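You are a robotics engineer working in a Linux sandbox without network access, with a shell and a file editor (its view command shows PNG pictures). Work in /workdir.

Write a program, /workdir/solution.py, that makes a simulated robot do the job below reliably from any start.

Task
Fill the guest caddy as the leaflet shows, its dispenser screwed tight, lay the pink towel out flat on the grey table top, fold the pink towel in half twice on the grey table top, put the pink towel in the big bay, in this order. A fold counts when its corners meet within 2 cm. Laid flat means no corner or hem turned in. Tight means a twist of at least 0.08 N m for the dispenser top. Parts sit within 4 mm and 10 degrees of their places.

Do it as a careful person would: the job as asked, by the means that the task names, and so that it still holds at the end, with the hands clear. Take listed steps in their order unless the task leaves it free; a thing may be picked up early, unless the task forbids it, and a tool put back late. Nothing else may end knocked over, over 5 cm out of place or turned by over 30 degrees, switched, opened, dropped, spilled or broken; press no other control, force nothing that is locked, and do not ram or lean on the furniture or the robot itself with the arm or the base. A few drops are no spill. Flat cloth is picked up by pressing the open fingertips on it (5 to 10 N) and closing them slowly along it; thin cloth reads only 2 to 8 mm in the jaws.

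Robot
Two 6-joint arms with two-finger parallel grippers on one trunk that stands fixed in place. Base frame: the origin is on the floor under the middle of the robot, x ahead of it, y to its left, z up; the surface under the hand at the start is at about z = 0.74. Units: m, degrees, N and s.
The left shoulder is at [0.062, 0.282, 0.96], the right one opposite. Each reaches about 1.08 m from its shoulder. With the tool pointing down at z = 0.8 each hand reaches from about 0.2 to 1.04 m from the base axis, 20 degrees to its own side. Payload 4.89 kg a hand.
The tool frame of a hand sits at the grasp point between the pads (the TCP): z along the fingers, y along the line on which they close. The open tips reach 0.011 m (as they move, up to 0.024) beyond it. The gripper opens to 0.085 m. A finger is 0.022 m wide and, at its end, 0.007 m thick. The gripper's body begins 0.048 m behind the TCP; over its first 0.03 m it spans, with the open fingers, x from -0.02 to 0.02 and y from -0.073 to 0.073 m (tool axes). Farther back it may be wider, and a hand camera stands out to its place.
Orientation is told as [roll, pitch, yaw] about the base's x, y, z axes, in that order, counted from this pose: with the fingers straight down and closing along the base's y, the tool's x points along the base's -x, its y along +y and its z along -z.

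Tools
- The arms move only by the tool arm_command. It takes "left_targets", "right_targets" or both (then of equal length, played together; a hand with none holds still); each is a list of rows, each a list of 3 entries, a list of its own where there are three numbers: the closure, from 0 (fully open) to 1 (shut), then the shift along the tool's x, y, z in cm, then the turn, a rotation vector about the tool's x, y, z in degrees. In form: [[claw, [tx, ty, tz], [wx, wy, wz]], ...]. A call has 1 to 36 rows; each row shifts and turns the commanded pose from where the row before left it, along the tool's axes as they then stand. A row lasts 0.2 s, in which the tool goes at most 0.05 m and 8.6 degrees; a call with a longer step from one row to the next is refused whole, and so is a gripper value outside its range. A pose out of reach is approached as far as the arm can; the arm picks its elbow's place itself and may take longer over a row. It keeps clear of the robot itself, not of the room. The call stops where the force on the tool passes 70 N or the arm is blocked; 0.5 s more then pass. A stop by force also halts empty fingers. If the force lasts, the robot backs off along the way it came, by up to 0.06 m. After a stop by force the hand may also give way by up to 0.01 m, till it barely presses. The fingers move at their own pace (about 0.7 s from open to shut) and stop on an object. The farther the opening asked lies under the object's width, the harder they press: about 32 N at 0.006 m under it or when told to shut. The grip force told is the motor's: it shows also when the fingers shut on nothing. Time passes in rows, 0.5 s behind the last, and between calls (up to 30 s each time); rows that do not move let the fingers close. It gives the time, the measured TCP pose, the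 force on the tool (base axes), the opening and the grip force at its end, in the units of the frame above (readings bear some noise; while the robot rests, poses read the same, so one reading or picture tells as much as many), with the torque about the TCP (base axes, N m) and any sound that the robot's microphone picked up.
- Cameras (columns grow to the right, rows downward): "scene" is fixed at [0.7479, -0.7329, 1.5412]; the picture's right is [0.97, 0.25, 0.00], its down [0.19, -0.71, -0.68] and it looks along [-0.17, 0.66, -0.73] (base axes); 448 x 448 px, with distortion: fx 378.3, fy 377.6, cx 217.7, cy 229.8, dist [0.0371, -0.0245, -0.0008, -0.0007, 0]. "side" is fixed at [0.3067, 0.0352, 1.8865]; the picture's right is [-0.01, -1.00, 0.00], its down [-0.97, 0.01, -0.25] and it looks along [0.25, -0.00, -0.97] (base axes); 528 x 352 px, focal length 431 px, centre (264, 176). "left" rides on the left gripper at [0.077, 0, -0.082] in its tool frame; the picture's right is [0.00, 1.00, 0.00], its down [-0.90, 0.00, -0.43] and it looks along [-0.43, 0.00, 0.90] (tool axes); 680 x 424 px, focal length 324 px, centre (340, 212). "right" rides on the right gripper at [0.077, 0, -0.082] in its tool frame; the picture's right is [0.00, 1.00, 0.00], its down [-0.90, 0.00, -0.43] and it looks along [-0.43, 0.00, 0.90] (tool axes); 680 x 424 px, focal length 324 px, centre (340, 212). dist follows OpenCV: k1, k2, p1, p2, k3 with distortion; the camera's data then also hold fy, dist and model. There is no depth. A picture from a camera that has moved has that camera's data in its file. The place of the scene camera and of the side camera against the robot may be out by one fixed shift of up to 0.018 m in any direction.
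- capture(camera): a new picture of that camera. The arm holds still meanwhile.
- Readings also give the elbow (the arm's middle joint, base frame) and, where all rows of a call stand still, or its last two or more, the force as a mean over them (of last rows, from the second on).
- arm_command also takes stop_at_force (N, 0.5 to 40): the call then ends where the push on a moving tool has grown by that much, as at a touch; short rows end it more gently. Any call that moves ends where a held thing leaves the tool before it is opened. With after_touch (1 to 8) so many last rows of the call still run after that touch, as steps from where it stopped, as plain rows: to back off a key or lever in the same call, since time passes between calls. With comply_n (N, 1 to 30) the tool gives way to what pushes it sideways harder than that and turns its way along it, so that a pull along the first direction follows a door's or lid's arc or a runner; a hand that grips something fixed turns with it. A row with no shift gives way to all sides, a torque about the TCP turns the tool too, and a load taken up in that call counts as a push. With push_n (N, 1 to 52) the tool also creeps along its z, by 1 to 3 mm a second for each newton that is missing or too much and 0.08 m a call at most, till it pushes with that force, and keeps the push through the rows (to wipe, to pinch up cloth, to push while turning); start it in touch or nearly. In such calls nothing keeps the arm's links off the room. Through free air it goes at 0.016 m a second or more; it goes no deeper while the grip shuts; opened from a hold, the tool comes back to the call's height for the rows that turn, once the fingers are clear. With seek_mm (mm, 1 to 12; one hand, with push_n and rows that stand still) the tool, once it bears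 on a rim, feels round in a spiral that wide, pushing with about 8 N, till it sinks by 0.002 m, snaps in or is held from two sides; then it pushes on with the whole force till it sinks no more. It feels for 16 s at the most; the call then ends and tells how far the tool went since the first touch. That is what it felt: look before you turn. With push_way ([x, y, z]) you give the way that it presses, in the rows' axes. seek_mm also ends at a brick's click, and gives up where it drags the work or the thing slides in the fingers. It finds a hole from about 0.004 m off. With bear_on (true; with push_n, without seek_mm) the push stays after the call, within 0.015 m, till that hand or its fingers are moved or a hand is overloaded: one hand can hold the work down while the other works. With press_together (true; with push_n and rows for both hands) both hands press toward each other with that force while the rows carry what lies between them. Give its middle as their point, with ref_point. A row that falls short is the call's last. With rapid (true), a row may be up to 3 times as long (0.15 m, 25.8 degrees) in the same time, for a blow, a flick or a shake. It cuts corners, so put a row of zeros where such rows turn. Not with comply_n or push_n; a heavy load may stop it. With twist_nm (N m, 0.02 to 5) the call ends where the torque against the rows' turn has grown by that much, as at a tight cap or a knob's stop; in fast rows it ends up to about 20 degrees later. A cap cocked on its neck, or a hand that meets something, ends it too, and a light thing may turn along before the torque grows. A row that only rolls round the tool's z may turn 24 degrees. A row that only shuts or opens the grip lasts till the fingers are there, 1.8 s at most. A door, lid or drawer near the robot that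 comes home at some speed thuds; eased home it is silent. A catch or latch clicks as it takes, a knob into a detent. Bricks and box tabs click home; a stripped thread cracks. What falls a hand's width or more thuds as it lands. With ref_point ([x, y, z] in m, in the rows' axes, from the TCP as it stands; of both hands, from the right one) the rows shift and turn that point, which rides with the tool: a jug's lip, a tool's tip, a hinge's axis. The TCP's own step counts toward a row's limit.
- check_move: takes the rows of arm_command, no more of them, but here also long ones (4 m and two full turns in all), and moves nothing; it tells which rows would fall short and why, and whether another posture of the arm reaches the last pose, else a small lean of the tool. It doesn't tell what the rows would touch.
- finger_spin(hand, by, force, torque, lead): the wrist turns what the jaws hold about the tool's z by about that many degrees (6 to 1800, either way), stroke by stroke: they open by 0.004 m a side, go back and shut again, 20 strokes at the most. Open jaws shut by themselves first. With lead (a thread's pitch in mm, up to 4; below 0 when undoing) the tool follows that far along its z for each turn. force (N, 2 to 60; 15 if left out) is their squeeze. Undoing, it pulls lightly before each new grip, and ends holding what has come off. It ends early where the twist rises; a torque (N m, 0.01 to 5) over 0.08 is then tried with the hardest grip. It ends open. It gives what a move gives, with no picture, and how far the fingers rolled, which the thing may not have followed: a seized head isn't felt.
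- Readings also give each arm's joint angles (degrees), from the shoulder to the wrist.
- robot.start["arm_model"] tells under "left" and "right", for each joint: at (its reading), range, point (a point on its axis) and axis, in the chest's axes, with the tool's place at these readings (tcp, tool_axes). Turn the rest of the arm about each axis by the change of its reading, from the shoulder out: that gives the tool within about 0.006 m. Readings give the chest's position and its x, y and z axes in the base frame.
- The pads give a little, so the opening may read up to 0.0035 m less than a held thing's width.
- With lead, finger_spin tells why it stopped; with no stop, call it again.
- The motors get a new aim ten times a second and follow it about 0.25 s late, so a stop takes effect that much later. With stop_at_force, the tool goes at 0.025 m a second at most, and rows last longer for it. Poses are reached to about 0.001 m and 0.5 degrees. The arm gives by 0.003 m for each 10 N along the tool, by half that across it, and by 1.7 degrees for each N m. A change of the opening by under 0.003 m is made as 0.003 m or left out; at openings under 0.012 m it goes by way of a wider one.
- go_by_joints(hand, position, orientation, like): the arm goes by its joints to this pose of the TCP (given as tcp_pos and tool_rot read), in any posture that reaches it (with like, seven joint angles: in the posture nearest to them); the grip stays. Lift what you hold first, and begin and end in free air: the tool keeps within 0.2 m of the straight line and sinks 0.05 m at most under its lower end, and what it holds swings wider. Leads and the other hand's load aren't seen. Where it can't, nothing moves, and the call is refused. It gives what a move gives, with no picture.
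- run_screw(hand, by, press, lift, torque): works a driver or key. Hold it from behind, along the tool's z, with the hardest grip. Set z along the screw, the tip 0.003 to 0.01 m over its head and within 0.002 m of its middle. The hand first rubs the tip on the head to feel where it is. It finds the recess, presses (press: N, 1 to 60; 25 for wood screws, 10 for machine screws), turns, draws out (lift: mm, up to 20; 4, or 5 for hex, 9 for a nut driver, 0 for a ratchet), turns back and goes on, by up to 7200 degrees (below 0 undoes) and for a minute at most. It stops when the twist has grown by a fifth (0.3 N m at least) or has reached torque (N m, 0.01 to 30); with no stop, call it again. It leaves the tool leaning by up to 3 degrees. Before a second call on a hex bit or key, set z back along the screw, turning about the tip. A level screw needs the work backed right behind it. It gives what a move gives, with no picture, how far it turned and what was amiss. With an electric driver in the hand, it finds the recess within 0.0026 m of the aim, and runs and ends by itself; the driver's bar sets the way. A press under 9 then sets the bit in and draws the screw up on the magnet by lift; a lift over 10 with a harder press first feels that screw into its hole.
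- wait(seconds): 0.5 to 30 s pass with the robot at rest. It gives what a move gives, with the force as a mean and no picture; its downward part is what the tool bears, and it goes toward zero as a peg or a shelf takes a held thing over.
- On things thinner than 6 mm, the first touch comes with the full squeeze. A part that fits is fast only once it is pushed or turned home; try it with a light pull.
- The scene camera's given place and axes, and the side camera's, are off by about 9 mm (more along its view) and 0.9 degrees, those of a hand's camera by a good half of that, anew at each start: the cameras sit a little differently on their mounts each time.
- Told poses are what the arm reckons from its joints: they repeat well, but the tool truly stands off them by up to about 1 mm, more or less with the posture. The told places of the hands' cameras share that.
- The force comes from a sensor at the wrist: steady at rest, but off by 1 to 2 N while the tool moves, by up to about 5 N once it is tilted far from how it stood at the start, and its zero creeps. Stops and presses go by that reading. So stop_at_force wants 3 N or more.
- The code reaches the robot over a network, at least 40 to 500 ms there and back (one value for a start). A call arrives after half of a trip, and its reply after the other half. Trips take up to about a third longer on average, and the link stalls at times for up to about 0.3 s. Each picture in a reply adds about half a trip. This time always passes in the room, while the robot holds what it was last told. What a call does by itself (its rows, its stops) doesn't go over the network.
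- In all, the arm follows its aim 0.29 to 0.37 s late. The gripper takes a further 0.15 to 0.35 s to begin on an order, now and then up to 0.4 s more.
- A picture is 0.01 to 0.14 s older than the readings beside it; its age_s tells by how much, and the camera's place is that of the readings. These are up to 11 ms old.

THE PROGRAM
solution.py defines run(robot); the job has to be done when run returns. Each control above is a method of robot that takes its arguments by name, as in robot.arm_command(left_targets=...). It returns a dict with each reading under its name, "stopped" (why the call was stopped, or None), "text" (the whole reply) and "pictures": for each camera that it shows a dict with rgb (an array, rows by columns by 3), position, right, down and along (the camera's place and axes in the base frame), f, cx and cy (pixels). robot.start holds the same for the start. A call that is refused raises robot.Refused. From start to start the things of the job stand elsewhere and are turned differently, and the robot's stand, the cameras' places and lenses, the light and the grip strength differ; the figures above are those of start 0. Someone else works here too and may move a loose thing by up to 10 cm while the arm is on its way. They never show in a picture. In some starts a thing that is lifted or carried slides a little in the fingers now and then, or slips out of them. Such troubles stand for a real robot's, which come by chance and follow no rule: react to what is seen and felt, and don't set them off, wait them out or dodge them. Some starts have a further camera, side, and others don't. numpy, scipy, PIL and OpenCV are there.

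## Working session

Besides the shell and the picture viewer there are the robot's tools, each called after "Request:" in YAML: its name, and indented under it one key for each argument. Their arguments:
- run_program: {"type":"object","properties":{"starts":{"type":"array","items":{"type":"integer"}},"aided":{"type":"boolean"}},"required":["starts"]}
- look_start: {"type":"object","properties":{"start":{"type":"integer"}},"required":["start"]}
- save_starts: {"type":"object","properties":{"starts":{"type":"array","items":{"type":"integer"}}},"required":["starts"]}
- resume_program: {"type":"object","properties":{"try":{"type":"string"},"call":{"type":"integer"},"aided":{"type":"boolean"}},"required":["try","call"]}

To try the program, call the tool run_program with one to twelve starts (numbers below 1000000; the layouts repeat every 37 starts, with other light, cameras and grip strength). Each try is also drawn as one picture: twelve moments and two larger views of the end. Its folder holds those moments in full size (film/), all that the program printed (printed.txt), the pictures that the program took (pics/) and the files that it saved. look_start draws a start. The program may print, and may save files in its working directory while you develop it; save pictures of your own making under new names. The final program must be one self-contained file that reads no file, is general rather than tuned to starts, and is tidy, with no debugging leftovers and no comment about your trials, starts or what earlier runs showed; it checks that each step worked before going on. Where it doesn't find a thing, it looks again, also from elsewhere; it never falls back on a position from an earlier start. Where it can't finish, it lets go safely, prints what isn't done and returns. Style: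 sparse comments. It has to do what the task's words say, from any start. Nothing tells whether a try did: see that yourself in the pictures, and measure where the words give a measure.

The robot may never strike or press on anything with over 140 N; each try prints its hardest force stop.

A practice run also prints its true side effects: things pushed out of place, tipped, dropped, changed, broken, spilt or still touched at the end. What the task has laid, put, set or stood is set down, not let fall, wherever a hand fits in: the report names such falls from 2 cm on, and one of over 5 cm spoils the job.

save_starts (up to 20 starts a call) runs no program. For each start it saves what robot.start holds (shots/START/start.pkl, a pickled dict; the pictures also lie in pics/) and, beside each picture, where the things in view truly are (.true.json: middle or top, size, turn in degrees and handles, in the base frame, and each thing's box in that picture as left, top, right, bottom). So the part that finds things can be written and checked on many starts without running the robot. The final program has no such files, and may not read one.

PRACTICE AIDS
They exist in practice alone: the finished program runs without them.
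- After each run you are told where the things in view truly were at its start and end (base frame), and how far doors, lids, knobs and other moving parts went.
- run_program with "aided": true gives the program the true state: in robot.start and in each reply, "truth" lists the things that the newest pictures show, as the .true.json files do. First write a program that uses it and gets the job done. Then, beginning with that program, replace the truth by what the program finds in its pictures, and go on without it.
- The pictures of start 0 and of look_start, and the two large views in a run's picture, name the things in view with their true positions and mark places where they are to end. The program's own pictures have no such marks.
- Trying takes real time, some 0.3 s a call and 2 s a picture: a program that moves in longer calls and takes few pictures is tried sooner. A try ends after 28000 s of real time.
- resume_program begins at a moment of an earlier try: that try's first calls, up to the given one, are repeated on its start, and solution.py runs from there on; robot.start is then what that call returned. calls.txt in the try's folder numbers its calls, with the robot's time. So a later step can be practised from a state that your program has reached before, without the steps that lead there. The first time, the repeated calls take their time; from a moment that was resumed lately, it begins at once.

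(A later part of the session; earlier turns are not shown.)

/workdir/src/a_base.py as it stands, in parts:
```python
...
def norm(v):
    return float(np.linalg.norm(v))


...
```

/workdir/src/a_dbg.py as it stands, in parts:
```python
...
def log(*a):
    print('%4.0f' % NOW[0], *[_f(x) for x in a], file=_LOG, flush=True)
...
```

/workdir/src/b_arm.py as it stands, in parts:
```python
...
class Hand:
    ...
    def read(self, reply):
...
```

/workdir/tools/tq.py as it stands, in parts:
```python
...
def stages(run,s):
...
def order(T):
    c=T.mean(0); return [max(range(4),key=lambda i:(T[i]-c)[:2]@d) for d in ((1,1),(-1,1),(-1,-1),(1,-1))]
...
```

Request:
run_program:
  starts: [17,54,91,128,165,202,16,53,90,33,70,107]
  aided: true

```text
start 17: the program ran to its end; ended at 340 s after 131 calls; force stops 0; side effects: none; picture: runs/027_start17/film.png
truly, at the start (base frame, m): square dispenser bottle middle [0.724, -0.418, 0.765], turned -95.0 degrees; round guest jar middle [0.5, -0.495, 0.779], turned 90.0 degrees; wooden jar lid middle [0.505, -0.405, 0.763], turned 90.0 degrees; oblong soap holder middle [0.47, -0.654, 0.751], turned 77.0 degrees; yellow guest soap middle [0.37, -0.403, 0.764], turned -51.0 degrees; dispenser top middle [0.696, -0.515, 0.754], turned -3.0 degrees; pink towel middle [0.528, -0.225, 0.759], its own corners [[0.567, -0.34, 0.745], [0.612, -0.237, 0.751], [0.643, -0.104, 0.743], [0.534, -0.307, 0.8]], 30% lying open; grey table top top [0.695, -0.1, 0.74], turned -90.0 degrees; big bay top [0.495, 0.136, 0.746], turned -90.0 degrees; guest caddy middle [0.495, 0.18, 0.755], turned -90.0 degrees; guest set board middle [0.495, -0.45, 0.782], turned -90.0 degrees; blue t-shirt middle [0.683,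 -0.706, 0.772], its own corners (two of the hem, then the upper outer ends) [[0.604, -0.71, 0.741], [0.676, -0.702, 0.741], [0.732, -0.804, 0.741], [0.628, -0.629, 0.741]], the middle of its top edge [0.767, -0.729, 0.745], 21% lying open
truly, at the end (base frame, m): square dispenser bottle middle [0.724, -0.418, 0.765], turned -95.0 degrees; round guest jar middle [0.5, -0.524, 0.779], turned 90.0 degrees; wooden jar lid middle [0.505, -0.435, 0.763], turned 90.0 degrees; oblong soap holder middle [0.47, -0.654, 0.751], turned 77.0 degrees; yellow guest soap middle [0.37, -0.433, 0.764], turned -51.0 degrees; dispenser top middle [0.687, -0.519, 0.755], turned 55.0 degrees; pink towel middle [0.503, 0.185, 0.759], its own corners [[0.589, 0.111, 0.759], [0.597, 0.113, 0.751], [0.613, 0.137, 0.749], [0.598, 0.124, 0.767]], 26% lying open; grey table top top [0.695, -0.1, 0.74], turned -90.0 degrees; big bay top [0.494, 0.17, 0.746], turned -90.0 degrees; guest set board middle [0.495, -0.48, 0.782], turned -90.0 degrees; guest caddy middle [0.494, 0.214, 0.755], turned -90.0 degrees; blue t-shirt middle [0.683, -0.706, 0.772], its own corners (two of the hem, then the upper outer ends) [[0.604, -0.71, 0.741], [0.676, -0.702, 0.741], [0.732, -0.804, 0.741], [0.628, -0.629, 0.741]], the middle of its top edge [0.767, -0.729, 0.745], 21% lying open; caddy leaflet middle [0.882, -0.068, 0.873], turned -95.0 degrees

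start 54: the program ran to its end; ended at 304 s after 122 calls; force stops 0; side effects: none; picture: runs/027_start54/film.png
truly, at the start (base frame, m): square dispenser bottle middle [0.724, -0.418, 0.765], turned -95.0 degrees; round guest jar middle [0.5, -0.495, 0.779], turned 90.0 degrees; wooden jar lid middle [0.505, -0.405, 0.763], turned 90.0 degrees; oblong soap holder middle [0.47, -0.654, 0.751], turned 77.0 degrees; yellow guest soap middle [0.37, -0.403, 0.764], turned -51.0 degrees; dispenser top middle [0.696, -0.515, 0.754], turned -3.0 degrees; pink towel middle [0.528, -0.225, 0.759], its own corners [[0.567, -0.34, 0.745], [0.612, -0.237, 0.751], [0.643, -0.104, 0.743], [0.534, -0.307, 0.8]], 30% lying open; grey table top top [0.695, -0.1, 0.74], turned -90.0 degrees; big bay top [0.495, 0.136, 0.746], turned -90.0 degrees; caddy leaflet middle [0.882, -0.068, 0.873], turned -95.0 degrees; guest caddy middle [0.495, 0.18, 0.755], turned -90.0 degrees; guest set board middle [0.495, -0.45, 0.782], turned -90.0 degrees
truly, at the end (base frame, m): square dispenser bottle middle [0.724, -0.418, 0.765], turned -95.0 degrees; round guest jar middle [0.499, -0.524, 0.779], turned 89.0 degrees; wooden jar lid middle [0.505, -0.435, 0.763], turned 89.0 degrees; oblong soap holder middle [0.47, -0.654, 0.751], turned 77.0 degrees; yellow guest soap middle [0.37, -0.431, 0.764], turned -52.0 degrees; dispenser top middle [0.685, -0.52, 0.755], turned 55.0 degrees; pink towel middle [0.496, 0.181, 0.758], its own corners [[0.58, 0.108, 0.762], [0.598, 0.111, 0.755], [0.598, 0.107, 0.749], [0.603, 0.164, 0.768]], 28% lying open; grey table top top [0.695, -0.1, 0.74], turned -90.0 degrees; big bay top [0.495, 0.17, 0.746], turned -90.0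 degrees; guest set board middle [0.494, -0.48, 0.782], turned -90.0 degrees; guest caddy middle [0.495, 0.214, 0.755], turned -90.0 degrees; blue t-shirt middle [0.683, -0.706, 0.772], its own corners (two of the hem, then the upper outer ends) [[0.604, -0.71, 0.741], [0.676, -0.702, 0.741], [0.732, -0.804, 0.741], [0.628, -0.629, 0.741]], the middle of its top edge [0.767, -0.729, 0.745], 21% lying open; caddy leaflet middle [0.882, -0.068, 0.873], turned -95.0 degrees
towel: a layer is not in the jaws
towel: a layer is not in the jaws

start 91: the program ran to its end; ended at 310 s after 133 calls; force stops 0; side effects: none; picture: runs/027_start91/film.png
truly, at the start (base frame, m): square dispenser bottle middle [0.724, -0.418, 0.765], turned -95.0 degrees; round guest jar middle [0.5, -0.495, 0.779], turned 90.0 degrees; wooden jar lid middle [0.505, -0.405, 0.763], turned 90.0 degrees; oblong soap holder middle [0.47, -0.654, 0.751], turned 77.0 degrees; yellow guest soap middle [0.37, -0.403, 0.764], turned -51.0 degrees; dispenser top middle [0.696, -0.515, 0.754], turned -3.0 degrees; pink towel middle [0.528, -0.225, 0.759], its own corners [[0.567, -0.34, 0.745], [0.612, -0.237, 0.751], [0.643, -0.104, 0.743], [0.534, -0.307, 0.8]], 30% lying open; grey table top top [0.695, -0.1, 0.74], turned -90.0 degrees; big bay top [0.495, 0.136, 0.746], turned -90.0 degrees; guest caddy middle [0.495, 0.18, 0.755], turned -90.0 degrees; caddy leaflet middle [0.882, -0.068, 0.873], turned -95.0 degrees; guest set board middle [0.495, -0.45, 0.782], turned -90.0 degrees
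truly, at the end (base frame, m): square dispenser bottle middle [0.724, -0.418, 0.765], turned -95.0 degrees; round guest jar middle [0.5, -0.525, 0.779], turned 90.0 degrees; wooden jar lid middle [0.508, -0.438, 0.763], turned 91.0 degrees; oblong soap holder middle [0.47, -0.654, 0.751], turned 77.0 degrees; yellow guest soap middle [0.37, -0.434, 0.764], turned -51.0 degrees; dispenser top middle [0.69, -0.524, 0.751], turned -28.0 degrees; pink towel middle [0.535, -0.159, 0.744], its own corners [[0.658, -0.366, 0.745], [0.385, -0.354, 0.745], [0.447, 0.056, 0.743], [0.659, 0.042, 0.743]], 93% lying open; grey table top top [0.695, -0.1, 0.74], turned -90.0 degrees; big bay top [0.494, 0.17, 0.746], turned -90.0 degrees; guest caddy middle [0.494, 0.214, 0.755], turned -90.0 degrees; caddy leaflet middle [0.882, -0.068, 0.873], turned -95.0 degrees
towel: the arms would meet
towel: what is held is no corner

start 128: the program ran to its end; ended at 274 s after 109 calls; force stops 0; side effects: none; picture: runs/027_start128/film.png
truly, at the start (base frame, m): square dispenser bottle middle [0.724, -0.418, 0.765], turned -95.0 degrees; round guest jar middle [0.5, -0.495, 0.779], turned 90.0 degrees; wooden jar lid middle [0.505, -0.405, 0.763], turned 90.0 degrees; oblong soap holder middle [0.47, -0.654, 0.751], turned 77.0 degrees; yellow guest soap middle [0.37, -0.403, 0.764], turned -51.0 degrees; dispenser top middle [0.696, -0.515, 0.754], turned -3.0 degrees; pink towel middle [0.528, -0.225, 0.759], its own corners [[0.567, -0.34, 0.745], [0.612, -0.237, 0.751], [0.643, -0.104, 0.743], [0.534, -0.307, 0.8]], 30% lying open; grey table top top [0.695, -0.1, 0.74], turned -90.0 degrees; big bay top [0.495, 0.136, 0.746], turned -90.0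 degrees; guest caddy middle [0.495, 0.18, 0.755], turned -90.0 degrees; guest set board middle [0.495, -0.45, 0.782], turned -90.0 degrees; caddy leaflet middle [0.882, -0.068, 0.873], turned -95.0 degrees
truly, at the end (base frame, m): square dispenser bottle middle [0.724, -0.418, 0.765], turned -95.0 degrees; round guest jar middle [0.5, -0.525, 0.779], turned 90.0 degrees; wooden jar lid middle [0.59, -0.481, 0.763], turned 89.0 degrees; oblong soap holder middle [0.47, -0.654, 0.751], turned 77.0 degrees; yellow guest soap middle [0.37, -0.433, 0.764], turned -52.0 degrees; dispenser top middle [0.691, -0.526, 0.751], turned -29.0 degrees; pink towel middle [0.5, 0.176, 0.758], its own corners [[0.584, 0.114, 0.762], [0.608, 0.119, 0.753], [0.6, 0.087, 0.749], [0.594, 0.137, 0.768]], 30% lying open; grey table top top [0.695, -0.1, 0.74], turned -90.0 degrees; big bay top [0.496, 0.17, 0.746], turned -90.0 degrees; guest set board middle [0.495, -0.48, 0.782], turned -90.0 degrees; guest caddy middle [0.496, 0.214, 0.755], turned -90.0 degrees; blue t-shirt middle [0.683, -0.706, 0.772], its own corners (two of the hem, then the upper outer ends) [[0.604, -0.71, 0.741], [0.676, -0.702, 0.741], [0.732, -0.804, 0.741], [0.628, -0.629, 0.741]], the middle of its top edge [0.767, -0.729, 0.745], 21% lying open; caddy leaflet middle [0.882, -0.068, 0.873], turned -95.0 degrees

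start 165: the program ran to its end; ended at 349 s after 131 calls; force stops 0; side effects: none; picture: runs/027_start165/film.png
truly, at the start (base frame, m): square dispenser bottle middle [0.724, -0.418, 0.765], turned -95.0 degrees; round guest jar middle [0.5, -0.495, 0.779], turned 90.0 degrees; wooden jar lid middle [0.505, -0.405, 0.763], turned 90.0 degrees; oblong soap holder middle [0.47, -0.654, 0.751], turned 77.0 degrees; yellow guest soap middle [0.37, -0.403, 0.764], turned -51.0 degrees; dispenser top middle [0.696, -0.515, 0.754], turned -3.0 degrees; pink towel middle [0.528, -0.225, 0.759], its own corners [[0.567, -0.34, 0.745], [0.612, -0.237, 0.751], [0.643, -0.104, 0.743], [0.534, -0.307, 0.8]], 30% lying open; grey table top top [0.695, -0.1, 0.74], turned -90.0 degrees; big bay top [0.495, 0.136, 0.746], turned -90.0 degrees; guest set board middle [0.495, -0.45, 0.782], turned -90.0 degrees; caddy leaflet middle [0.882, -0.068, 0.873], turned -95.0 degrees; guest caddy middle [0.495, 0.18, 0.755], turned -90.0 degrees
truly, at the end (base frame, m): square dispenser bottle middle [0.724, -0.418, 0.765], turned -95.0 degrees; round guest jar middle [0.499, -0.524, 0.779], turned 90.0 degrees; wooden jar lid middle [0.505, -0.434, 0.763], turned 90.0 degrees; oblong soap holder middle [0.47, -0.654, 0.751], turned 77.0 degrees; yellow guest soap middle [0.37, -0.431, 0.764], turned -52.0 degrees; dispenser top middle [0.687, -0.518, 0.755], turned 57.0 degrees; pink towel middle [0.497, 0.181, 0.76], its own corners [[0.589, 0.116, 0.764], [0.593, 0.117, 0.754], [0.598, 0.121, 0.749], [0.597, 0.129, 0.768]], 24% lying open; grey table top top [0.695, -0.1, 0.74], turned -90.0 degrees; big bay top [0.495, 0.171, 0.746], turned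 -90.0 degrees; guest set board middle [0.494, -0.479, 0.782], turned -90.0 degrees; guest caddy middle [0.495, 0.215, 0.755], turned -90.0 degrees; blue t-shirt middle [0.683, -0.706, 0.772], its own corners (two of the hem, then the upper outer ends) [[0.604, -0.71, 0.741], [0.676, -0.702, 0.741], [0.732, -0.804, 0.741], [0.628, -0.629, 0.741]], the middle of its top edge [0.767, -0.729, 0.745], 21% lying open; caddy leaflet middle [0.882, -0.068, 0.873], turned -95.0 degrees

start 202: the program ran to its end; ended at 215 s after 80 calls; force stops 0; side effects: none; picture: runs/027_start202/film.png
truly, at the start (base frame, m): square dispenser bottle middle [0.724, -0.418, 0.765], turned -95.0 degrees; round guest jar middle [0.5, -0.495, 0.779], turned 90.0 degrees; wooden jar lid middle [0.505, -0.405, 0.763], turned 90.0 degrees; oblong soap holder middle [0.47, -0.654, 0.751], turned 77.0 degrees; yellow guest soap middle [0.37, -0.403, 0.764], turned -51.0 degrees; dispenser top middle [0.696, -0.515, 0.754], turned -3.0 degrees; pink towel middle [0.528, -0.225, 0.759], its own corners [[0.567, -0.34, 0.745], [0.612, -0.237, 0.751], [0.643, -0.104, 0.743], [0.534, -0.307, 0.8]], 30% lying open; grey table top top [0.695, -0.1, 0.74], turned -90.0 degrees; big bay top [0.495, 0.136, 0.746], turned -90.0 degrees; guest caddy middle [0.495, 0.18, 0.755], turned -90.0 degrees; caddy leaflet middle [0.882, -0.068, 0.873], turned -95.0 degrees; guest set board middle [0.495, -0.45, 0.782], turned -90.0 degrees
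truly, at the end (base frame, m): square dispenser bottle middle [0.724, -0.418, 0.765], turned -95.0 degrees; round guest jar middle [0.499, -0.525, 0.779], turned 90.0 degrees; wooden jar lid middle [0.504, -0.435, 0.763], turned 90.0 degrees; oblong soap holder middle [0.47, -0.654, 0.751], turned 77.0 degrees; yellow guest soap middle [0.369, -0.433, 0.764], turned -51.0 degrees; dispenser top middle [0.691, -0.526, 0.751], turned -29.0 degrees; pink towel middle [0.515, -0.116, 0.746], its own corners [[0.656, -0.025, 0.743], [0.388, -0.013, 0.745], [0.388, -0.007, 0.751], [0.653, -0.023, 0.752]], 51% lying open; grey table top top [0.695, -0.1, 0.74], turned -90.0 degrees; big bay top [0.494, 0.171, 0.746], turned -90.0 degrees; guest caddy middle [0.494, 0.215, 0.755], turned -90.0 degrees; caddy leaflet middle [0.882, -0.068, 0.873], turned -95.0 degrees
towel: a layer is not in the jaws

start 16: the program ran to its end; ended at 339 s after 131 calls; force stops 0; side effects: none; picture: runs/027_start16/film.png
truly, at the start (base frame, m): square dispenser bottle middle [0.677, -0.445, 0.785], turned -70.0 degrees; round guest jar middle [0.439, -0.494, 0.779], turned 90.0 degrees; wooden jar lid middle [0.48, -0.404, 0.763], turned -134.0 degrees; oblong soap holder middle [0.372, -0.62, 0.751], turned -75.0 degrees; yellow guest soap middle [0.342, -0.426, 0.764], turned -107.0 degrees; dispenser top middle [0.569, -0.371, 0.774], turned 16.0 degrees; pink towel middle [0.477, -0.157, 0.76], its own corners [[0.499, -0.278, 0.744], [0.577, -0.151, 0.759], [0.609, -0.058, 0.744], [0.458, -0.243, 0.797]], 31% lying open; grey table top top [0.645, -0.1, 0.74], turned -90.0 degrees; big bay top [0.445, 0.136, 0.746], turned -90.0 degrees; caddy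 leaflet middle [0.743, -0.09, 0.873], turned -88.0 degrees; guest caddy middle [0.445, 0.18, 0.755], turned -90.0 degrees; guest set board middle [0.434, -0.449, 0.782], turned -90.0 degrees
truly, at the end (base frame, m): square dispenser bottle middle [0.677, -0.445, 0.785], turned -70.0 degrees; round guest jar middle [0.438, -0.523, 0.779], turned 90.0 degrees; wooden jar lid middle [0.48, -0.434, 0.763], turned -134.0 degrees; oblong soap holder middle [0.372, -0.62, 0.751], turned -75.0 degrees; yellow guest soap middle [0.342, -0.454, 0.764], turned -108.0 degrees; dispenser top middle [0.567, -0.402, 0.774], turned 41.0 degrees; pink towel middle [0.446, 0.171, 0.76], its own corners [[0.543, 0.108, 0.763], [0.541, 0.106, 0.752], [0.527, 0.084, 0.767], [0.549, 0.126, 0.767]], 27% lying open; grey table top top [0.645, -0.1, 0.74], turned -90.0 degrees; big bay top [0.445, 0.171, 0.746], turned -90.0 degrees; guest set board middle [0.434, -0.478, 0.782], turned -90.0 degrees; guest caddy middle [0.445, 0.215, 0.755], turned -90.0 degrees; blue t-shirt middle [0.633, -0.706, 0.772], its own corners (two of the hem, then the upper outer ends) [[0.554, -0.71, 0.741], [0.626, -0.702, 0.741], [0.682, -0.804, 0.741], [0.578, -0.629, 0.741]], the middle of its top edge [0.717, -0.729, 0.745], 21% lying open; caddy leaflet middle [0.743, -0.09, 0.873], turned -88.0 degrees

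start 53: the program ran to its end; ended at 321 s after 113 calls; force stops 0; side effects: none; picture: runs/027_start53/film.png
truly, at the start (base frame, m): square dispenser bottle middle [0.677, -0.445, 0.785], turned -70.0 degrees; round guest jar middle [0.439, -0.494, 0.779], turned 90.0 degrees; wooden jar lid middle [0.48, -0.404, 0.763], turned -134.0 degrees; oblong soap holder middle [0.372, -0.62, 0.751], turned -75.0 degrees; yellow guest soap middle [0.342, -0.426, 0.764], turned -107.0 degrees; dispenser top middle [0.569, -0.371, 0.774], turned 16.0 degrees; pink towel middle [0.477, -0.157, 0.76], its own corners [[0.499, -0.278, 0.744], [0.577, -0.151, 0.759], [0.609, -0.058, 0.744], [0.458, -0.243, 0.797]], 31% lying open; grey table top top [0.645, -0.1, 0.74], turned -90.0 degrees; big bay top [0.445, 0.136, 0.746], turned -90.0 degrees; caddy leaflet middle [0.743, -0.09, 0.873], turned -88.0 degrees; guest caddy middle [0.445, 0.18, 0.755], turned -90.0 degrees; guest set board middle [0.434, -0.449, 0.782], turned -90.0 degrees
truly, at the end (base frame, m): square dispenser bottle middle [0.677, -0.445, 0.785], turned -70.0 degrees; round guest jar middle [0.438, -0.525, 0.779], turned 90.0 degrees; wooden jar lid middle [0.48, -0.435, 0.763], turned -135.0 degrees; oblong soap holder middle [0.372, -0.62, 0.751], turned -75.0 degrees; yellow guest soap middle [0.342, -0.456, 0.764], turned -108.0 degrees; dispenser top middle [0.567, -0.404, 0.774], turned 43.0 degrees; pink towel middle [0.49, -0.111, 0.752], its own corners [[0.548, -0.014, 0.754], [0.584, -0.027, 0.743], [0.553, -0.01, 0.743], [0.532, -0.012, 0.762]], 29% lying open; grey table top top [0.645, -0.1, 0.74], turned -90.0 degrees; big bay top [0.444, 0.171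, 0.746], turned -90.0 degrees; caddy leaflet middle [0.743, -0.09, 0.873], turned -88.0 degrees; guest caddy middle [0.444, 0.215, 0.755], turned -90.0 degrees

start 90: the program ran to its end; ended at 267 s after 109 calls; force stops 0; side effects: none; picture: runs/027_start90/film.png
truly, at the start (base frame, m): square dispenser bottle middle [0.677, -0.445, 0.785], turned -70.0 degrees; round guest jar middle [0.439, -0.494, 0.779], turned 90.0 degrees; wooden jar lid middle [0.48, -0.404, 0.763], turned -134.0 degrees; oblong soap holder middle [0.372, -0.62, 0.751], turned -75.0 degrees; yellow guest soap middle [0.342, -0.426, 0.764], turned -107.0 degrees; dispenser top middle [0.569, -0.371, 0.774], turned 16.0 degrees; pink towel middle [0.477, -0.157, 0.76], its own corners [[0.499, -0.278, 0.744], [0.577, -0.151, 0.759], [0.609, -0.058, 0.744], [0.458, -0.243, 0.797]], 31% lying open; grey table top top [0.645, -0.1, 0.74], turned -90.0 degrees; big bay top [0.445, 0.136, 0.746], turned -90.0 degrees; guest set board middle [0.434, -0.449, 0.782], turned -90.0 degrees; guest caddy middle [0.445, 0.18, 0.755], turned -90.0 degrees; blue t-shirt middle [0.633, -0.706, 0.772], its own corners (two of the hem, then the upper outer ends) [[0.554, -0.71, 0.741], [0.626, -0.702, 0.741], [0.682, -0.804, 0.741], [0.578, -0.629, 0.741]], the middle of its top edge [0.717, -0.729, 0.745], 21% lying open
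truly, at the end (base frame, m): square dispenser bottle middle [0.677, -0.445, 0.785], turned -70.0 degrees; round guest jar middle [0.44, -0.524, 0.779], turned 90.0 degrees; wooden jar lid middle [0.481, -0.434, 0.763], turned -134.0 degrees; oblong soap holder middle [0.372, -0.62, 0.751], turned -75.0 degrees; yellow guest soap middle [0.343, -0.456, 0.764], turned -107.0 degrees; dispenser top middle [0.567, -0.402, 0.774], turned 43.0 degrees; pink towel middle [0.453, 0.173, 0.759], its own corners [[0.548, 0.119, 0.76], [0.559, 0.127, 0.755], [0.565, 0.128, 0.749], [0.552, 0.133, 0.77]], 26% lying open; grey table top top [0.645, -0.1, 0.74], turned -90.0 degrees; big bay top [0.445, 0.17, 0.746], turned -90.0 degrees; guest set board middle [0.435, -0.479, 0.782], turned -90.0 degrees; guest caddy middle [0.445, 0.214, 0.755], turned -90.0 degrees; blue t-shirt middle [0.633, -0.706, 0.772], its own corners (two of the hem, then the upper outer ends) [[0.554, -0.71, 0.741], [0.626, -0.702, 0.741], [0.682, -0.804, 0.741], [0.578, -0.629, 0.741]], the middle of its top edge [0.717, -0.729, 0.745], 21% lying open; caddy leaflet middle [0.743, -0.09, 0.873], turned -88.0 degrees

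start 33: the program ran to its end; ended at 294 s after 120 calls; force stops 0; side effects: none; picture: runs/027_start33/film.png
truly, at the start (base frame, m): square dispenser bottle middle [0.522, -0.487, 0.794], turned 77.0 degrees; round guest jar middle [0.616, -0.445, 0.779], turned 93.0 degrees; wooden jar lid middle [0.616, -0.355, 0.763], turned 93.0 degrees; oblong soap holder middle [0.793, -0.347, 0.757], turned 65.0 degrees; yellow guest soap middle [0.698, -0.464, 0.764], turned -96.0 degrees; dispenser top middle [0.43, -0.325, 0.762], turned -155.0 degrees; pink towel middle [0.618, -0.184, 0.759], its own corners [[0.652, -0.306, 0.745], [0.736, -0.185, 0.743], [0.746, -0.079, 0.744], [0.601, -0.272, 0.794]], 32% lying open; grey table top top [0.795, -0.05, 0.74], turned -90.0 degrees; big bay top [0.595, 0.186, 0.746], turned -90.0 degrees; guest caddy middle [0.595, 0.23, 0.755], turned -90.0 degrees; guest set board middle [0.608, -0.401, 0.782], turned -87.0 degrees; caddy leaflet middle [0.907, -0.043, 0.873], turned -77.0 degrees
truly, at the end (base frame, m): square dispenser bottle middle [0.514, -0.509, 0.794], turned 73.0 degrees; round guest jar middle [0.61, -0.474, 0.779], turned 90.0 degrees; wooden jar lid middle [0.614, -0.384, 0.763], turned 91.0 degrees; oblong soap holder middle [0.79, -0.376, 0.757], turned 76.0 degrees; yellow guest soap middle [0.692, -0.496, 0.764], turned -98.0 degrees; dispenser top middle [0.438, -0.351, 0.76], turned -116.0 degrees; pink towel middle [0.591, 0.226, 0.759], its own corners [[0.688, 0.168, 0.763], [0.693, 0.17, 0.754], [0.666, 0.132, 0.774], [0.697, 0.188, 0.768]], 27% lying open; grey table top top [0.795, -0.05, 0.74], turned -90.0 degrees; big bay top [0.595, 0.219, 0.746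], turned -90.0 degrees; guest set board middle [0.605, -0.429, 0.782], turned -89.0 degrees; guest caddy middle [0.595, 0.263, 0.755], turned -90.0 degrees; blue t-shirt middle [0.783, -0.656, 0.772], its own corners (two of the hem, then the upper outer ends) [[0.704, -0.66, 0.741], [0.776, -0.652, 0.741], [0.832, -0.754, 0.741], [0.728, -0.579, 0.741]], the middle of its top edge [0.867, -0.679, 0.745], 21% lying open; caddy leaflet middle [0.907, -0.043, 0.873], turned -77.0 degrees

start 70: the program ran to its end; ended at 260 s after 109 calls; force stops 0; side effects: none; picture: runs/027_start70/film.png
truly, at the start (base frame, m): square dispenser bottle middle [0.522, -0.487, 0.794], turned 77.0 degrees; round guest jar middle [0.616, -0.445, 0.779], turned 93.0 degrees; wooden jar lid middle [0.616, -0.355, 0.763], turned 93.0 degrees; oblong soap holder middle [0.793, -0.347, 0.757], turned 65.0 degrees; yellow guest soap middle [0.698, -0.464, 0.764], turned -96.0 degrees; dispenser top middle [0.43, -0.325, 0.762], turned -155.0 degrees; pink towel middle [0.618, -0.184, 0.759], its own corners [[0.652, -0.306, 0.745], [0.736, -0.185, 0.743], [0.746, -0.079, 0.744], [0.601, -0.272, 0.794]], 32% lying open; grey table top top [0.795, -0.05, 0.74], turned -90.0 degrees; big bay top [0.595, 0.186, 0.746], turned -90.0 degrees; guest caddy middle [0.595, 0.23, 0.755], turned -90.0 degrees; guest set board middle [0.608, -0.401, 0.782], turned -87.0 degrees; caddy leaflet middle [0.907, -0.043, 0.873], turned -77.0 degrees
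truly, at the end (base frame, m): square dispenser bottle middle [0.513, -0.508, 0.794], turned 73.0 degrees; round guest jar middle [0.61, -0.473, 0.779], turned 90.0 degrees; wooden jar lid middle [0.614, -0.384, 0.763], turned 90.0 degrees; oblong soap holder middle [0.789, -0.376, 0.757], turned 77.0 degrees; yellow guest soap middle [0.691, -0.496, 0.764], turned -98.0 degrees; dispenser top middle [0.444, -0.333, 0.752], turned -40.0 degrees; pink towel middle [0.592, 0.223, 0.76], its own corners [[0.689, 0.162, 0.762], [0.68, 0.144, 0.755], [0.673, 0.136, 0.749], [0.698, 0.187, 0.767]], 26% lying open; grey table top top [0.795, -0.05, 0.74], turned -90.0 degrees; big bay top [0.595, 0.218, 0.746], turned -90.0 degrees; guest set board middle [0.604, -0.429, 0.782], turned -90.0 degrees; guest caddy middle [0.595, 0.262, 0.755], turned -90.0 degrees; blue t-shirt middle [0.783, -0.656, 0.772], its own corners (two of the hem, then the upper outer ends) [[0.704, -0.66, 0.741], [0.776, -0.652, 0.741], [0.832, -0.754, 0.741], [0.728, -0.579, 0.741]], the middle of its top edge [0.867, -0.679, 0.745], 21% lying open; caddy leaflet middle [0.907, -0.043, 0.873], turned -77.0 degrees

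start 107: the program ran to its end; ended at 334 s after 131 calls; force stops 0; side effects: none; picture: runs/027_start107/film.png
truly, at the start (base frame, m): square dispenser bottle middle [0.522, -0.487, 0.794], turned 77.0 degrees; round guest jar middle [0.616, -0.445, 0.779], turned 93.0 degrees; wooden jar lid middle [0.616, -0.355, 0.763], turned 93.0 degrees; oblong soap holder middle [0.793, -0.347, 0.757], turned 65.0 degrees; yellow guest soap middle [0.698, -0.464, 0.764], turned -96.0 degrees; dispenser top middle [0.43, -0.325, 0.762], turned -155.0 degrees; pink towel middle [0.618, -0.184, 0.759], its own corners [[0.652, -0.306, 0.745], [0.736, -0.185, 0.743], [0.746, -0.079, 0.744], [0.601, -0.272, 0.794]], 32% lying open; grey table top top [0.795, -0.05, 0.74], turned -90.0 degrees; big bay top [0.595, 0.186, 0.746], turned -90.0 degrees; guest caddy middle [0.595, 0.23, 0.755], turned -90.0 degrees; guest set board middle [0.608, -0.401, 0.782], turned -87.0 degrees; caddy leaflet middle [0.907, -0.043, 0.873], turned -77.0 degrees
truly, at the end (base frame, m): square dispenser bottle middle [0.513, -0.509, 0.794], turned 72.0 degrees; round guest jar middle [0.609, -0.474, 0.779], turned 89.0 degrees; wooden jar lid middle [0.614, -0.385, 0.763], turned 90.0 degrees; oblong soap holder middle [0.789, -0.377, 0.757], turned 77.0 degrees; yellow guest soap middle [0.69, -0.496, 0.764], turned -99.0 degrees; dispenser top middle [0.441, -0.342, 0.759], turned -101.0 degrees; pink towel middle [0.591, 0.231, 0.76], its own corners [[0.7, 0.196, 0.76], [0.684, 0.17, 0.755], [0.67, 0.134, 0.767], [0.699, 0.196, 0.766]], 27% lying open; grey table top top [0.795, -0.05, 0.74], turned -90.0 degrees; big bay top [0.595, 0.22, 0.746],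 turned -90.0 degrees; guest set board middle [0.604, -0.43, 0.782], turned -90.0 degrees; guest caddy middle [0.595, 0.264, 0.755], turned -90.0 degrees; blue t-shirt middle [0.783, -0.656, 0.772], its own corners (two of the hem, then the upper outer ends) [[0.704, -0.66, 0.741], [0.776, -0.652, 0.741], [0.832, -0.754, 0.741], [0.728, -0.579, 0.741]], the middle of its top edge [0.867, -0.679, 0.745], 21% lying open; caddy leaflet middle [0.907, -0.043, 0.873], turned -77.0 degrees
```

```bash
cd /workdir; cat > tools/tq3.py <<'E'
import sys; sys.path.insert(0,'/workdir/tools')
from tq import *
for s in sys.argv[2:]:
    L=open(f'/workdir/runs/{sys.argv[1]}_start{s}/log.txt').read()
    S=[a for a in stages(sys.argv[1],s) if 'after' in a]
    print(s.ljust(4),re.findall(r'/(t\d+/r\d+) \S+/(t\d+/r\d+)',L)[:3],'recess',re.findall(r'recess (\S+)',L),'thin',L.count('not in the jaws'))
    if not S: continue
    fl,nl,nr,fr=order(S[0]['before']); L1,L2,L3,L4=nl,nr,fr,fl
    a=S[0]; H,P,A=a['peek'][0],a['peek'][-1],a['after']
    print('     f1 hang %3d %3d laid %3d %3d rel (%d,%d) (%d,%d) bottom moved %d %d'%(H[fr,2]-H[fl,2],H[nr,2]-H[nl,2],(P[fl]-P[fr])[1],(P[nl]-P[nr])[1],*(A[fl]-A[fr])[:2],*(A[nl]-A[nr])[:2],(A-P)[fr,1],(A-P)[nr,1]))
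    for a in S[1:]:
        H,A=a['peek'][0],a['after']
        if A[L2,1]>S[0]['after'][L2,1]+60: A=A[:,[1,0,2]]*(-1,1,1)
        D=np.linalg.norm((A[:,None]-A[None])[...,:2],axis=2)
        print('       gaps',str(a['carry'][0:2]).ljust(13),'hang',' '.join('%3d'%(H[L2,2]-H[i,2]) for i in (L1,L3,L4)),' res',' '.join('(%3d,%3d)'%tuple((A[i]-A[L2])[:2]) for i in (L1,L3,L4)),'sum %3d'%(A[L2,0]+A[L3,0]-A[L1,0]-A[L4,0]),'adj %2d max %d'%(max(D[L1,L2],D[L2,L3],D[L3,L4],D[L4,L1]),D.max()))
E
python tools/tq3.py 027 17 54 91 128 165 202 16 53 90 33 70 107; for s in 54 202; do grep -B8 "not in the jaws" runs/027_start$s/log.txt | grep "pinch\|carry" | cut -c1-110; done
```

```text
17   [('t0/r60', 't0/r60'), ('t0/r68', 't0/r68'), ('t22/r0', 't22/r0')] recess ['0.022', '0.032'] thin 0
     f1 hang  -8  -5 laid   4   7 rel (2,5) (1,6) bottom moved -8 -4
       gaps [8.0, 8.8]    hang  -1  -5 -27  res (-16,  7) (  3, -4) (-11,  8) sum  30 adj 18 max 21
       gaps [13.2, 12.0]  hang -14  -1 -22  res (-26, 12) (  3, -4) (-13,  7) sum  42 adj 28 max 33
       gaps [17.2, 12.8]  hang -18  -3 -26  res (-24, 16) (  2, -8) (-11,  1) sum  37 adj 28 max 35
54   [('t0/r60', 't0/r60'), ('t0/r68', 't0/r68'), ('t0/r68', 't0/r68')] recess ['0.007'] thin 2
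     f1 hang -13  -3 laid  -5   5 rel (4,-5) (3,5) bottom moved 0 0
       gaps [8.9, 7.9]    hang  18  -7 -63  res (  6, -6) (  2,-10) (-48,  6) sum  44 adj 55 max 55
       gaps [16.8, 10.1]  hang  12  -5 -64  res (  4,  0) (  3,-18) (-53,  5) sum  52 adj 60 max 60
91   [] recess [] thin 0
128  [('t0/r45', 't0/r45'), ('t0/r68', 't0/r68'), ('t22/r0', 't22/r0')] recess ['0.018', '0.011'] thin 0
     f1 hang  -2   0 laid  11   6 rel (-4,11) (-7,7) bottom moved 0 0
       gaps [9.7, 9.7]    hang   0  -3 -46  res ( -8,  9) (  6, -5) (-34, 13) sum  48 adj 43 max 43
       gaps [13.6, 10.8]  hang   1   0 -30  res ( -5,  7) (  3,-13) (-22,  1) sum  30 adj 28 max 28
       gaps [10.8, 12.0]  hang  35  -4 -37  res ( 32, -8) (  5,-24) (-18,-14) sum  -9 adj 50 max 50
165  [('t0/r60', 't0/r60'), ('t0/r60', 't0/r60'), ('t22/r0', 't22/r0')] recess ['0.023', '0.015'] thin 0
     f1 hang  -8  -3 laid   8   7 rel (1,8) (1,7) bottom moved -6 -5
       gaps [8.7, 8.1]    hang   0   0 -22  res (-16,  8) (  6, -4) ( -7,  8) sum  29 adj 17 max 25
       gaps [12.0, 11.5]  hang   8  -3 -22  res ( -6, 10) (  1, -4) (-12, 11) sum  19 adj 19 max 19
       gaps [13.7, 12.0]  hang   7  -4 -26  res ( -4,  5) (  1, -4) (-12,  4) sum  17 adj 15 max 15
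202  [('t0/r60', 't0/r60'), ('t0/r60', 't0/r60')] recess [] thin 1
     f1 hang -13  -1 laid   4   7 rel (2,4) (0,7) bottom moved 0 0
16   [('t0/r60', 't0/r60'), ('t0/r68', 't0/r68'), ('t22/r0', 't22/r0')] recess ['0.020', '0.014'] thin 0
     f1 hang  -1  -3 laid   8   5 rel (-3,8) (-4,4) bottom moved -1 -10
       gaps [9.1, 8.0]    hang   1  -2 -27  res (-11,  4) (  5, -5) (-14,  6) sum  30 adj 21 max 21
       gaps [12.2, 13.3]  hang   4  -4 -26  res ( -7,  2) (  3, -2) (-16,  6) sum  26 adj 20 max 20
       gaps [9.5, 14.8]   hang  17 -13 -38  res ( 22,-14) ( -2,  2) (-20,  8) sum  -4 adj 47 max 47
53   [('t0/r60', 't0/r60'), ('t0/r68', 't0/r68')] recess [] thin 0
     f1 hang  -5  -4 laid   6   3 rel (2,7) (0,3) bottom moved 0 0
       gaps [7.4, 8.2]    hang -21 -41 -65  res (-31, 17) (-36, 13) (-52, 15) sum  47 adj 38 max 54
90   [('t0/r45', 't0/r45'), ('t0/r68', 't0/r68'), ('t22/r0', 't22/r0')] recess ['0.022', '0.008'] thin 0
     f1 hang  -2  -4 laid  12   6 rel (-3,11) (-5,6) bottom moved -6 -10
       gaps [8.8, 9.2]    hang   0  -3 -26  res (-12,  6) (  5, -7) (-12,  5) sum  29 adj 20 max 21
       gaps [10.5, 9.5]   hang  14   1 -22  res ( -1, -1) (  5,-10) (-12,  0) sum  18 adj 19 max 19
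       gaps [15.3, 11.9]  hang   6  -1 -22  res ( -1,  6) (  8,-11) ( -6, -7) sum  15 adj 14 max 19
33   [('t0/r45', 't0/r45'), ('t0/r68', 't0/r68'), ('t22/r0', 't22/r0')] recess ['0.019', '0.022'] thin 0
     f1 hang  -2 -10 laid  11   3 rel (-7,11) (-9,3) bottom moved 0 0
       gaps [8.9, 7.9]    hang   0  -5 -31  res (-10,  5) (  6, -6) (-18,  7) sum  34 adj 27 max 27
       gaps [11.3, 9.1]   hang  28  -4 -30  res ( 20,-12) (  2, -6) (-18,  4) sum   0 adj 41 max 41
       gaps [13.2, 14.9]  hang  42  -6 -36  res ( 38,-27) (  2, -5) (-18,  4) sum -18 adj 64 max 64
70   [('t0/r60', 't0/r60'), ('t0/r60', 't0/r60'), ('t22/r0', 't22/r0')] recess ['0.021', '0.008'] thin 0
     f1 hang  -6  -3 laid   6   5 rel (-3,6) (-6,5) bottom moved -6 -7
       gaps [8.4, 9.2]    hang  -4  -7 -40  res (-13,  8) (  4,  1) (-25, 13) sum  42 adj 31 max 31
       gaps [12.8, 14.4]  hang   9  -5 -37  res (  0,  2) ( -7,  5) (-29, 16) sum  22 adj 32 max 33
       gaps [11.2, 17.2]  hang  10 -21 -61  res (  8, -7) (-18,  9) (-43, 18) sum  17 adj 56 max 56
107  [('t0/r60', 't0/r60'), ('t0/r60', 't0/r60'), ('t22/r0', 't22/r0')] recess ['0.018', '0.004'] thin 0
     f1 hang  -4  -2 laid   5   8 rel (2,6) (-1,8) bottom moved 0 0
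       gaps [8.2, 9.0]    hang  -1 -31 -45  res (-13, 10) (-23, 13) (-27, 14) sum  17 adj 26 max 30
       gaps [13.3, 9.0]   hang  20 -30 -36  res ( 12, -2) (-23, 13) (-22, 13) sum -13 adj 37 max 38
       gaps [11.3, 14.8]  hang  39 -31 -36  res ( 36,-14) (-26, 16) (-26, 15) sum -36 adj 68 max 68
 175 pinch 50 c-1 l off [-0.1 -2.3 -4.6] yaw -92 F [-0.5,-0.6,10.6] gap 7.9 
 175 pinch 50 c-1 r off [ 0.1  0.8 -4.4] yaw 88 F [-0.8,-0.1,10.2] gap 5.3 
 176 carry l off [-0.2  0.4 -6.2] yaw -92 F [-0.6,-0.2,-1.2] gap 6.0 
 176 carry r off [ 0.1 -0.6 -4.3] yaw 88 F [0.5,0.2,-0.3] gap 4.8 
 177 carry l off [ 0.2 -0.4  2.6] yaw -92 F [-1.2,0.7,4.5] gap 5.5 
 177 carry r off [-0.1  0.4  2.1] yaw 88 F [-1.0,-0.4,7.6] gap 4.8 
 210 pinch 50 c-1 l off [ 0.3 -3.  -3.1] yaw -92 F [-1.1,-1.5,11.0] gap 7.2 
 210 pinch 50 c-1 r off [ 0.4  0.  -3.5] yaw 88 F [-0.4,0.5,10.6] gap 7.9 
 212 carry l off [ 0.2  0.8 -5.9] yaw -93 F [-0.5,-0.9,-1.8] gap 4.8 
 212 carry r off [-0.5 -1.  -4.1] yaw 87 F [-0.3,0.3,-0.5] gap 6.5 
 213 carry l off [ 0.7 -0.   5.2] yaw -92 F [-2.4,0.3,11.0] gap 4.8 
 213 carry r off [0.6 0.6 3.2] yaw 87 F [-2.3,-0.8,10.8] gap 6.5 
 195 pinch 50 c-1 l off [ 0.1 -0.3 -3.3] yaw -92 F [-1.0,-0.4,10.5] gap 4.8 
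 195 pinch 50 c-1 r off [ 0.1  1.2 -3.7] yaw 88 F [-0.5,0.0,10.8] gap 10.4 
 196 carry l off [-0.2  0.2 -4.9] yaw -92 F [0.1,-0.1,0.5] gap 4.4 
 196 carry r off [-0.  -1.1 -4.5] yaw 89 F [0.3,0.6,-0.3] gap 9.2 
 197 carry l off [-0.2 -0.4  3.6] yaw -91 F [-1.5,0.1,8.3] gap 4.4 
 197 carry r off [-0.2  0.4  3.2] yaw 89 F [-2.3,-0.2,9.8] gap 9.2 
```

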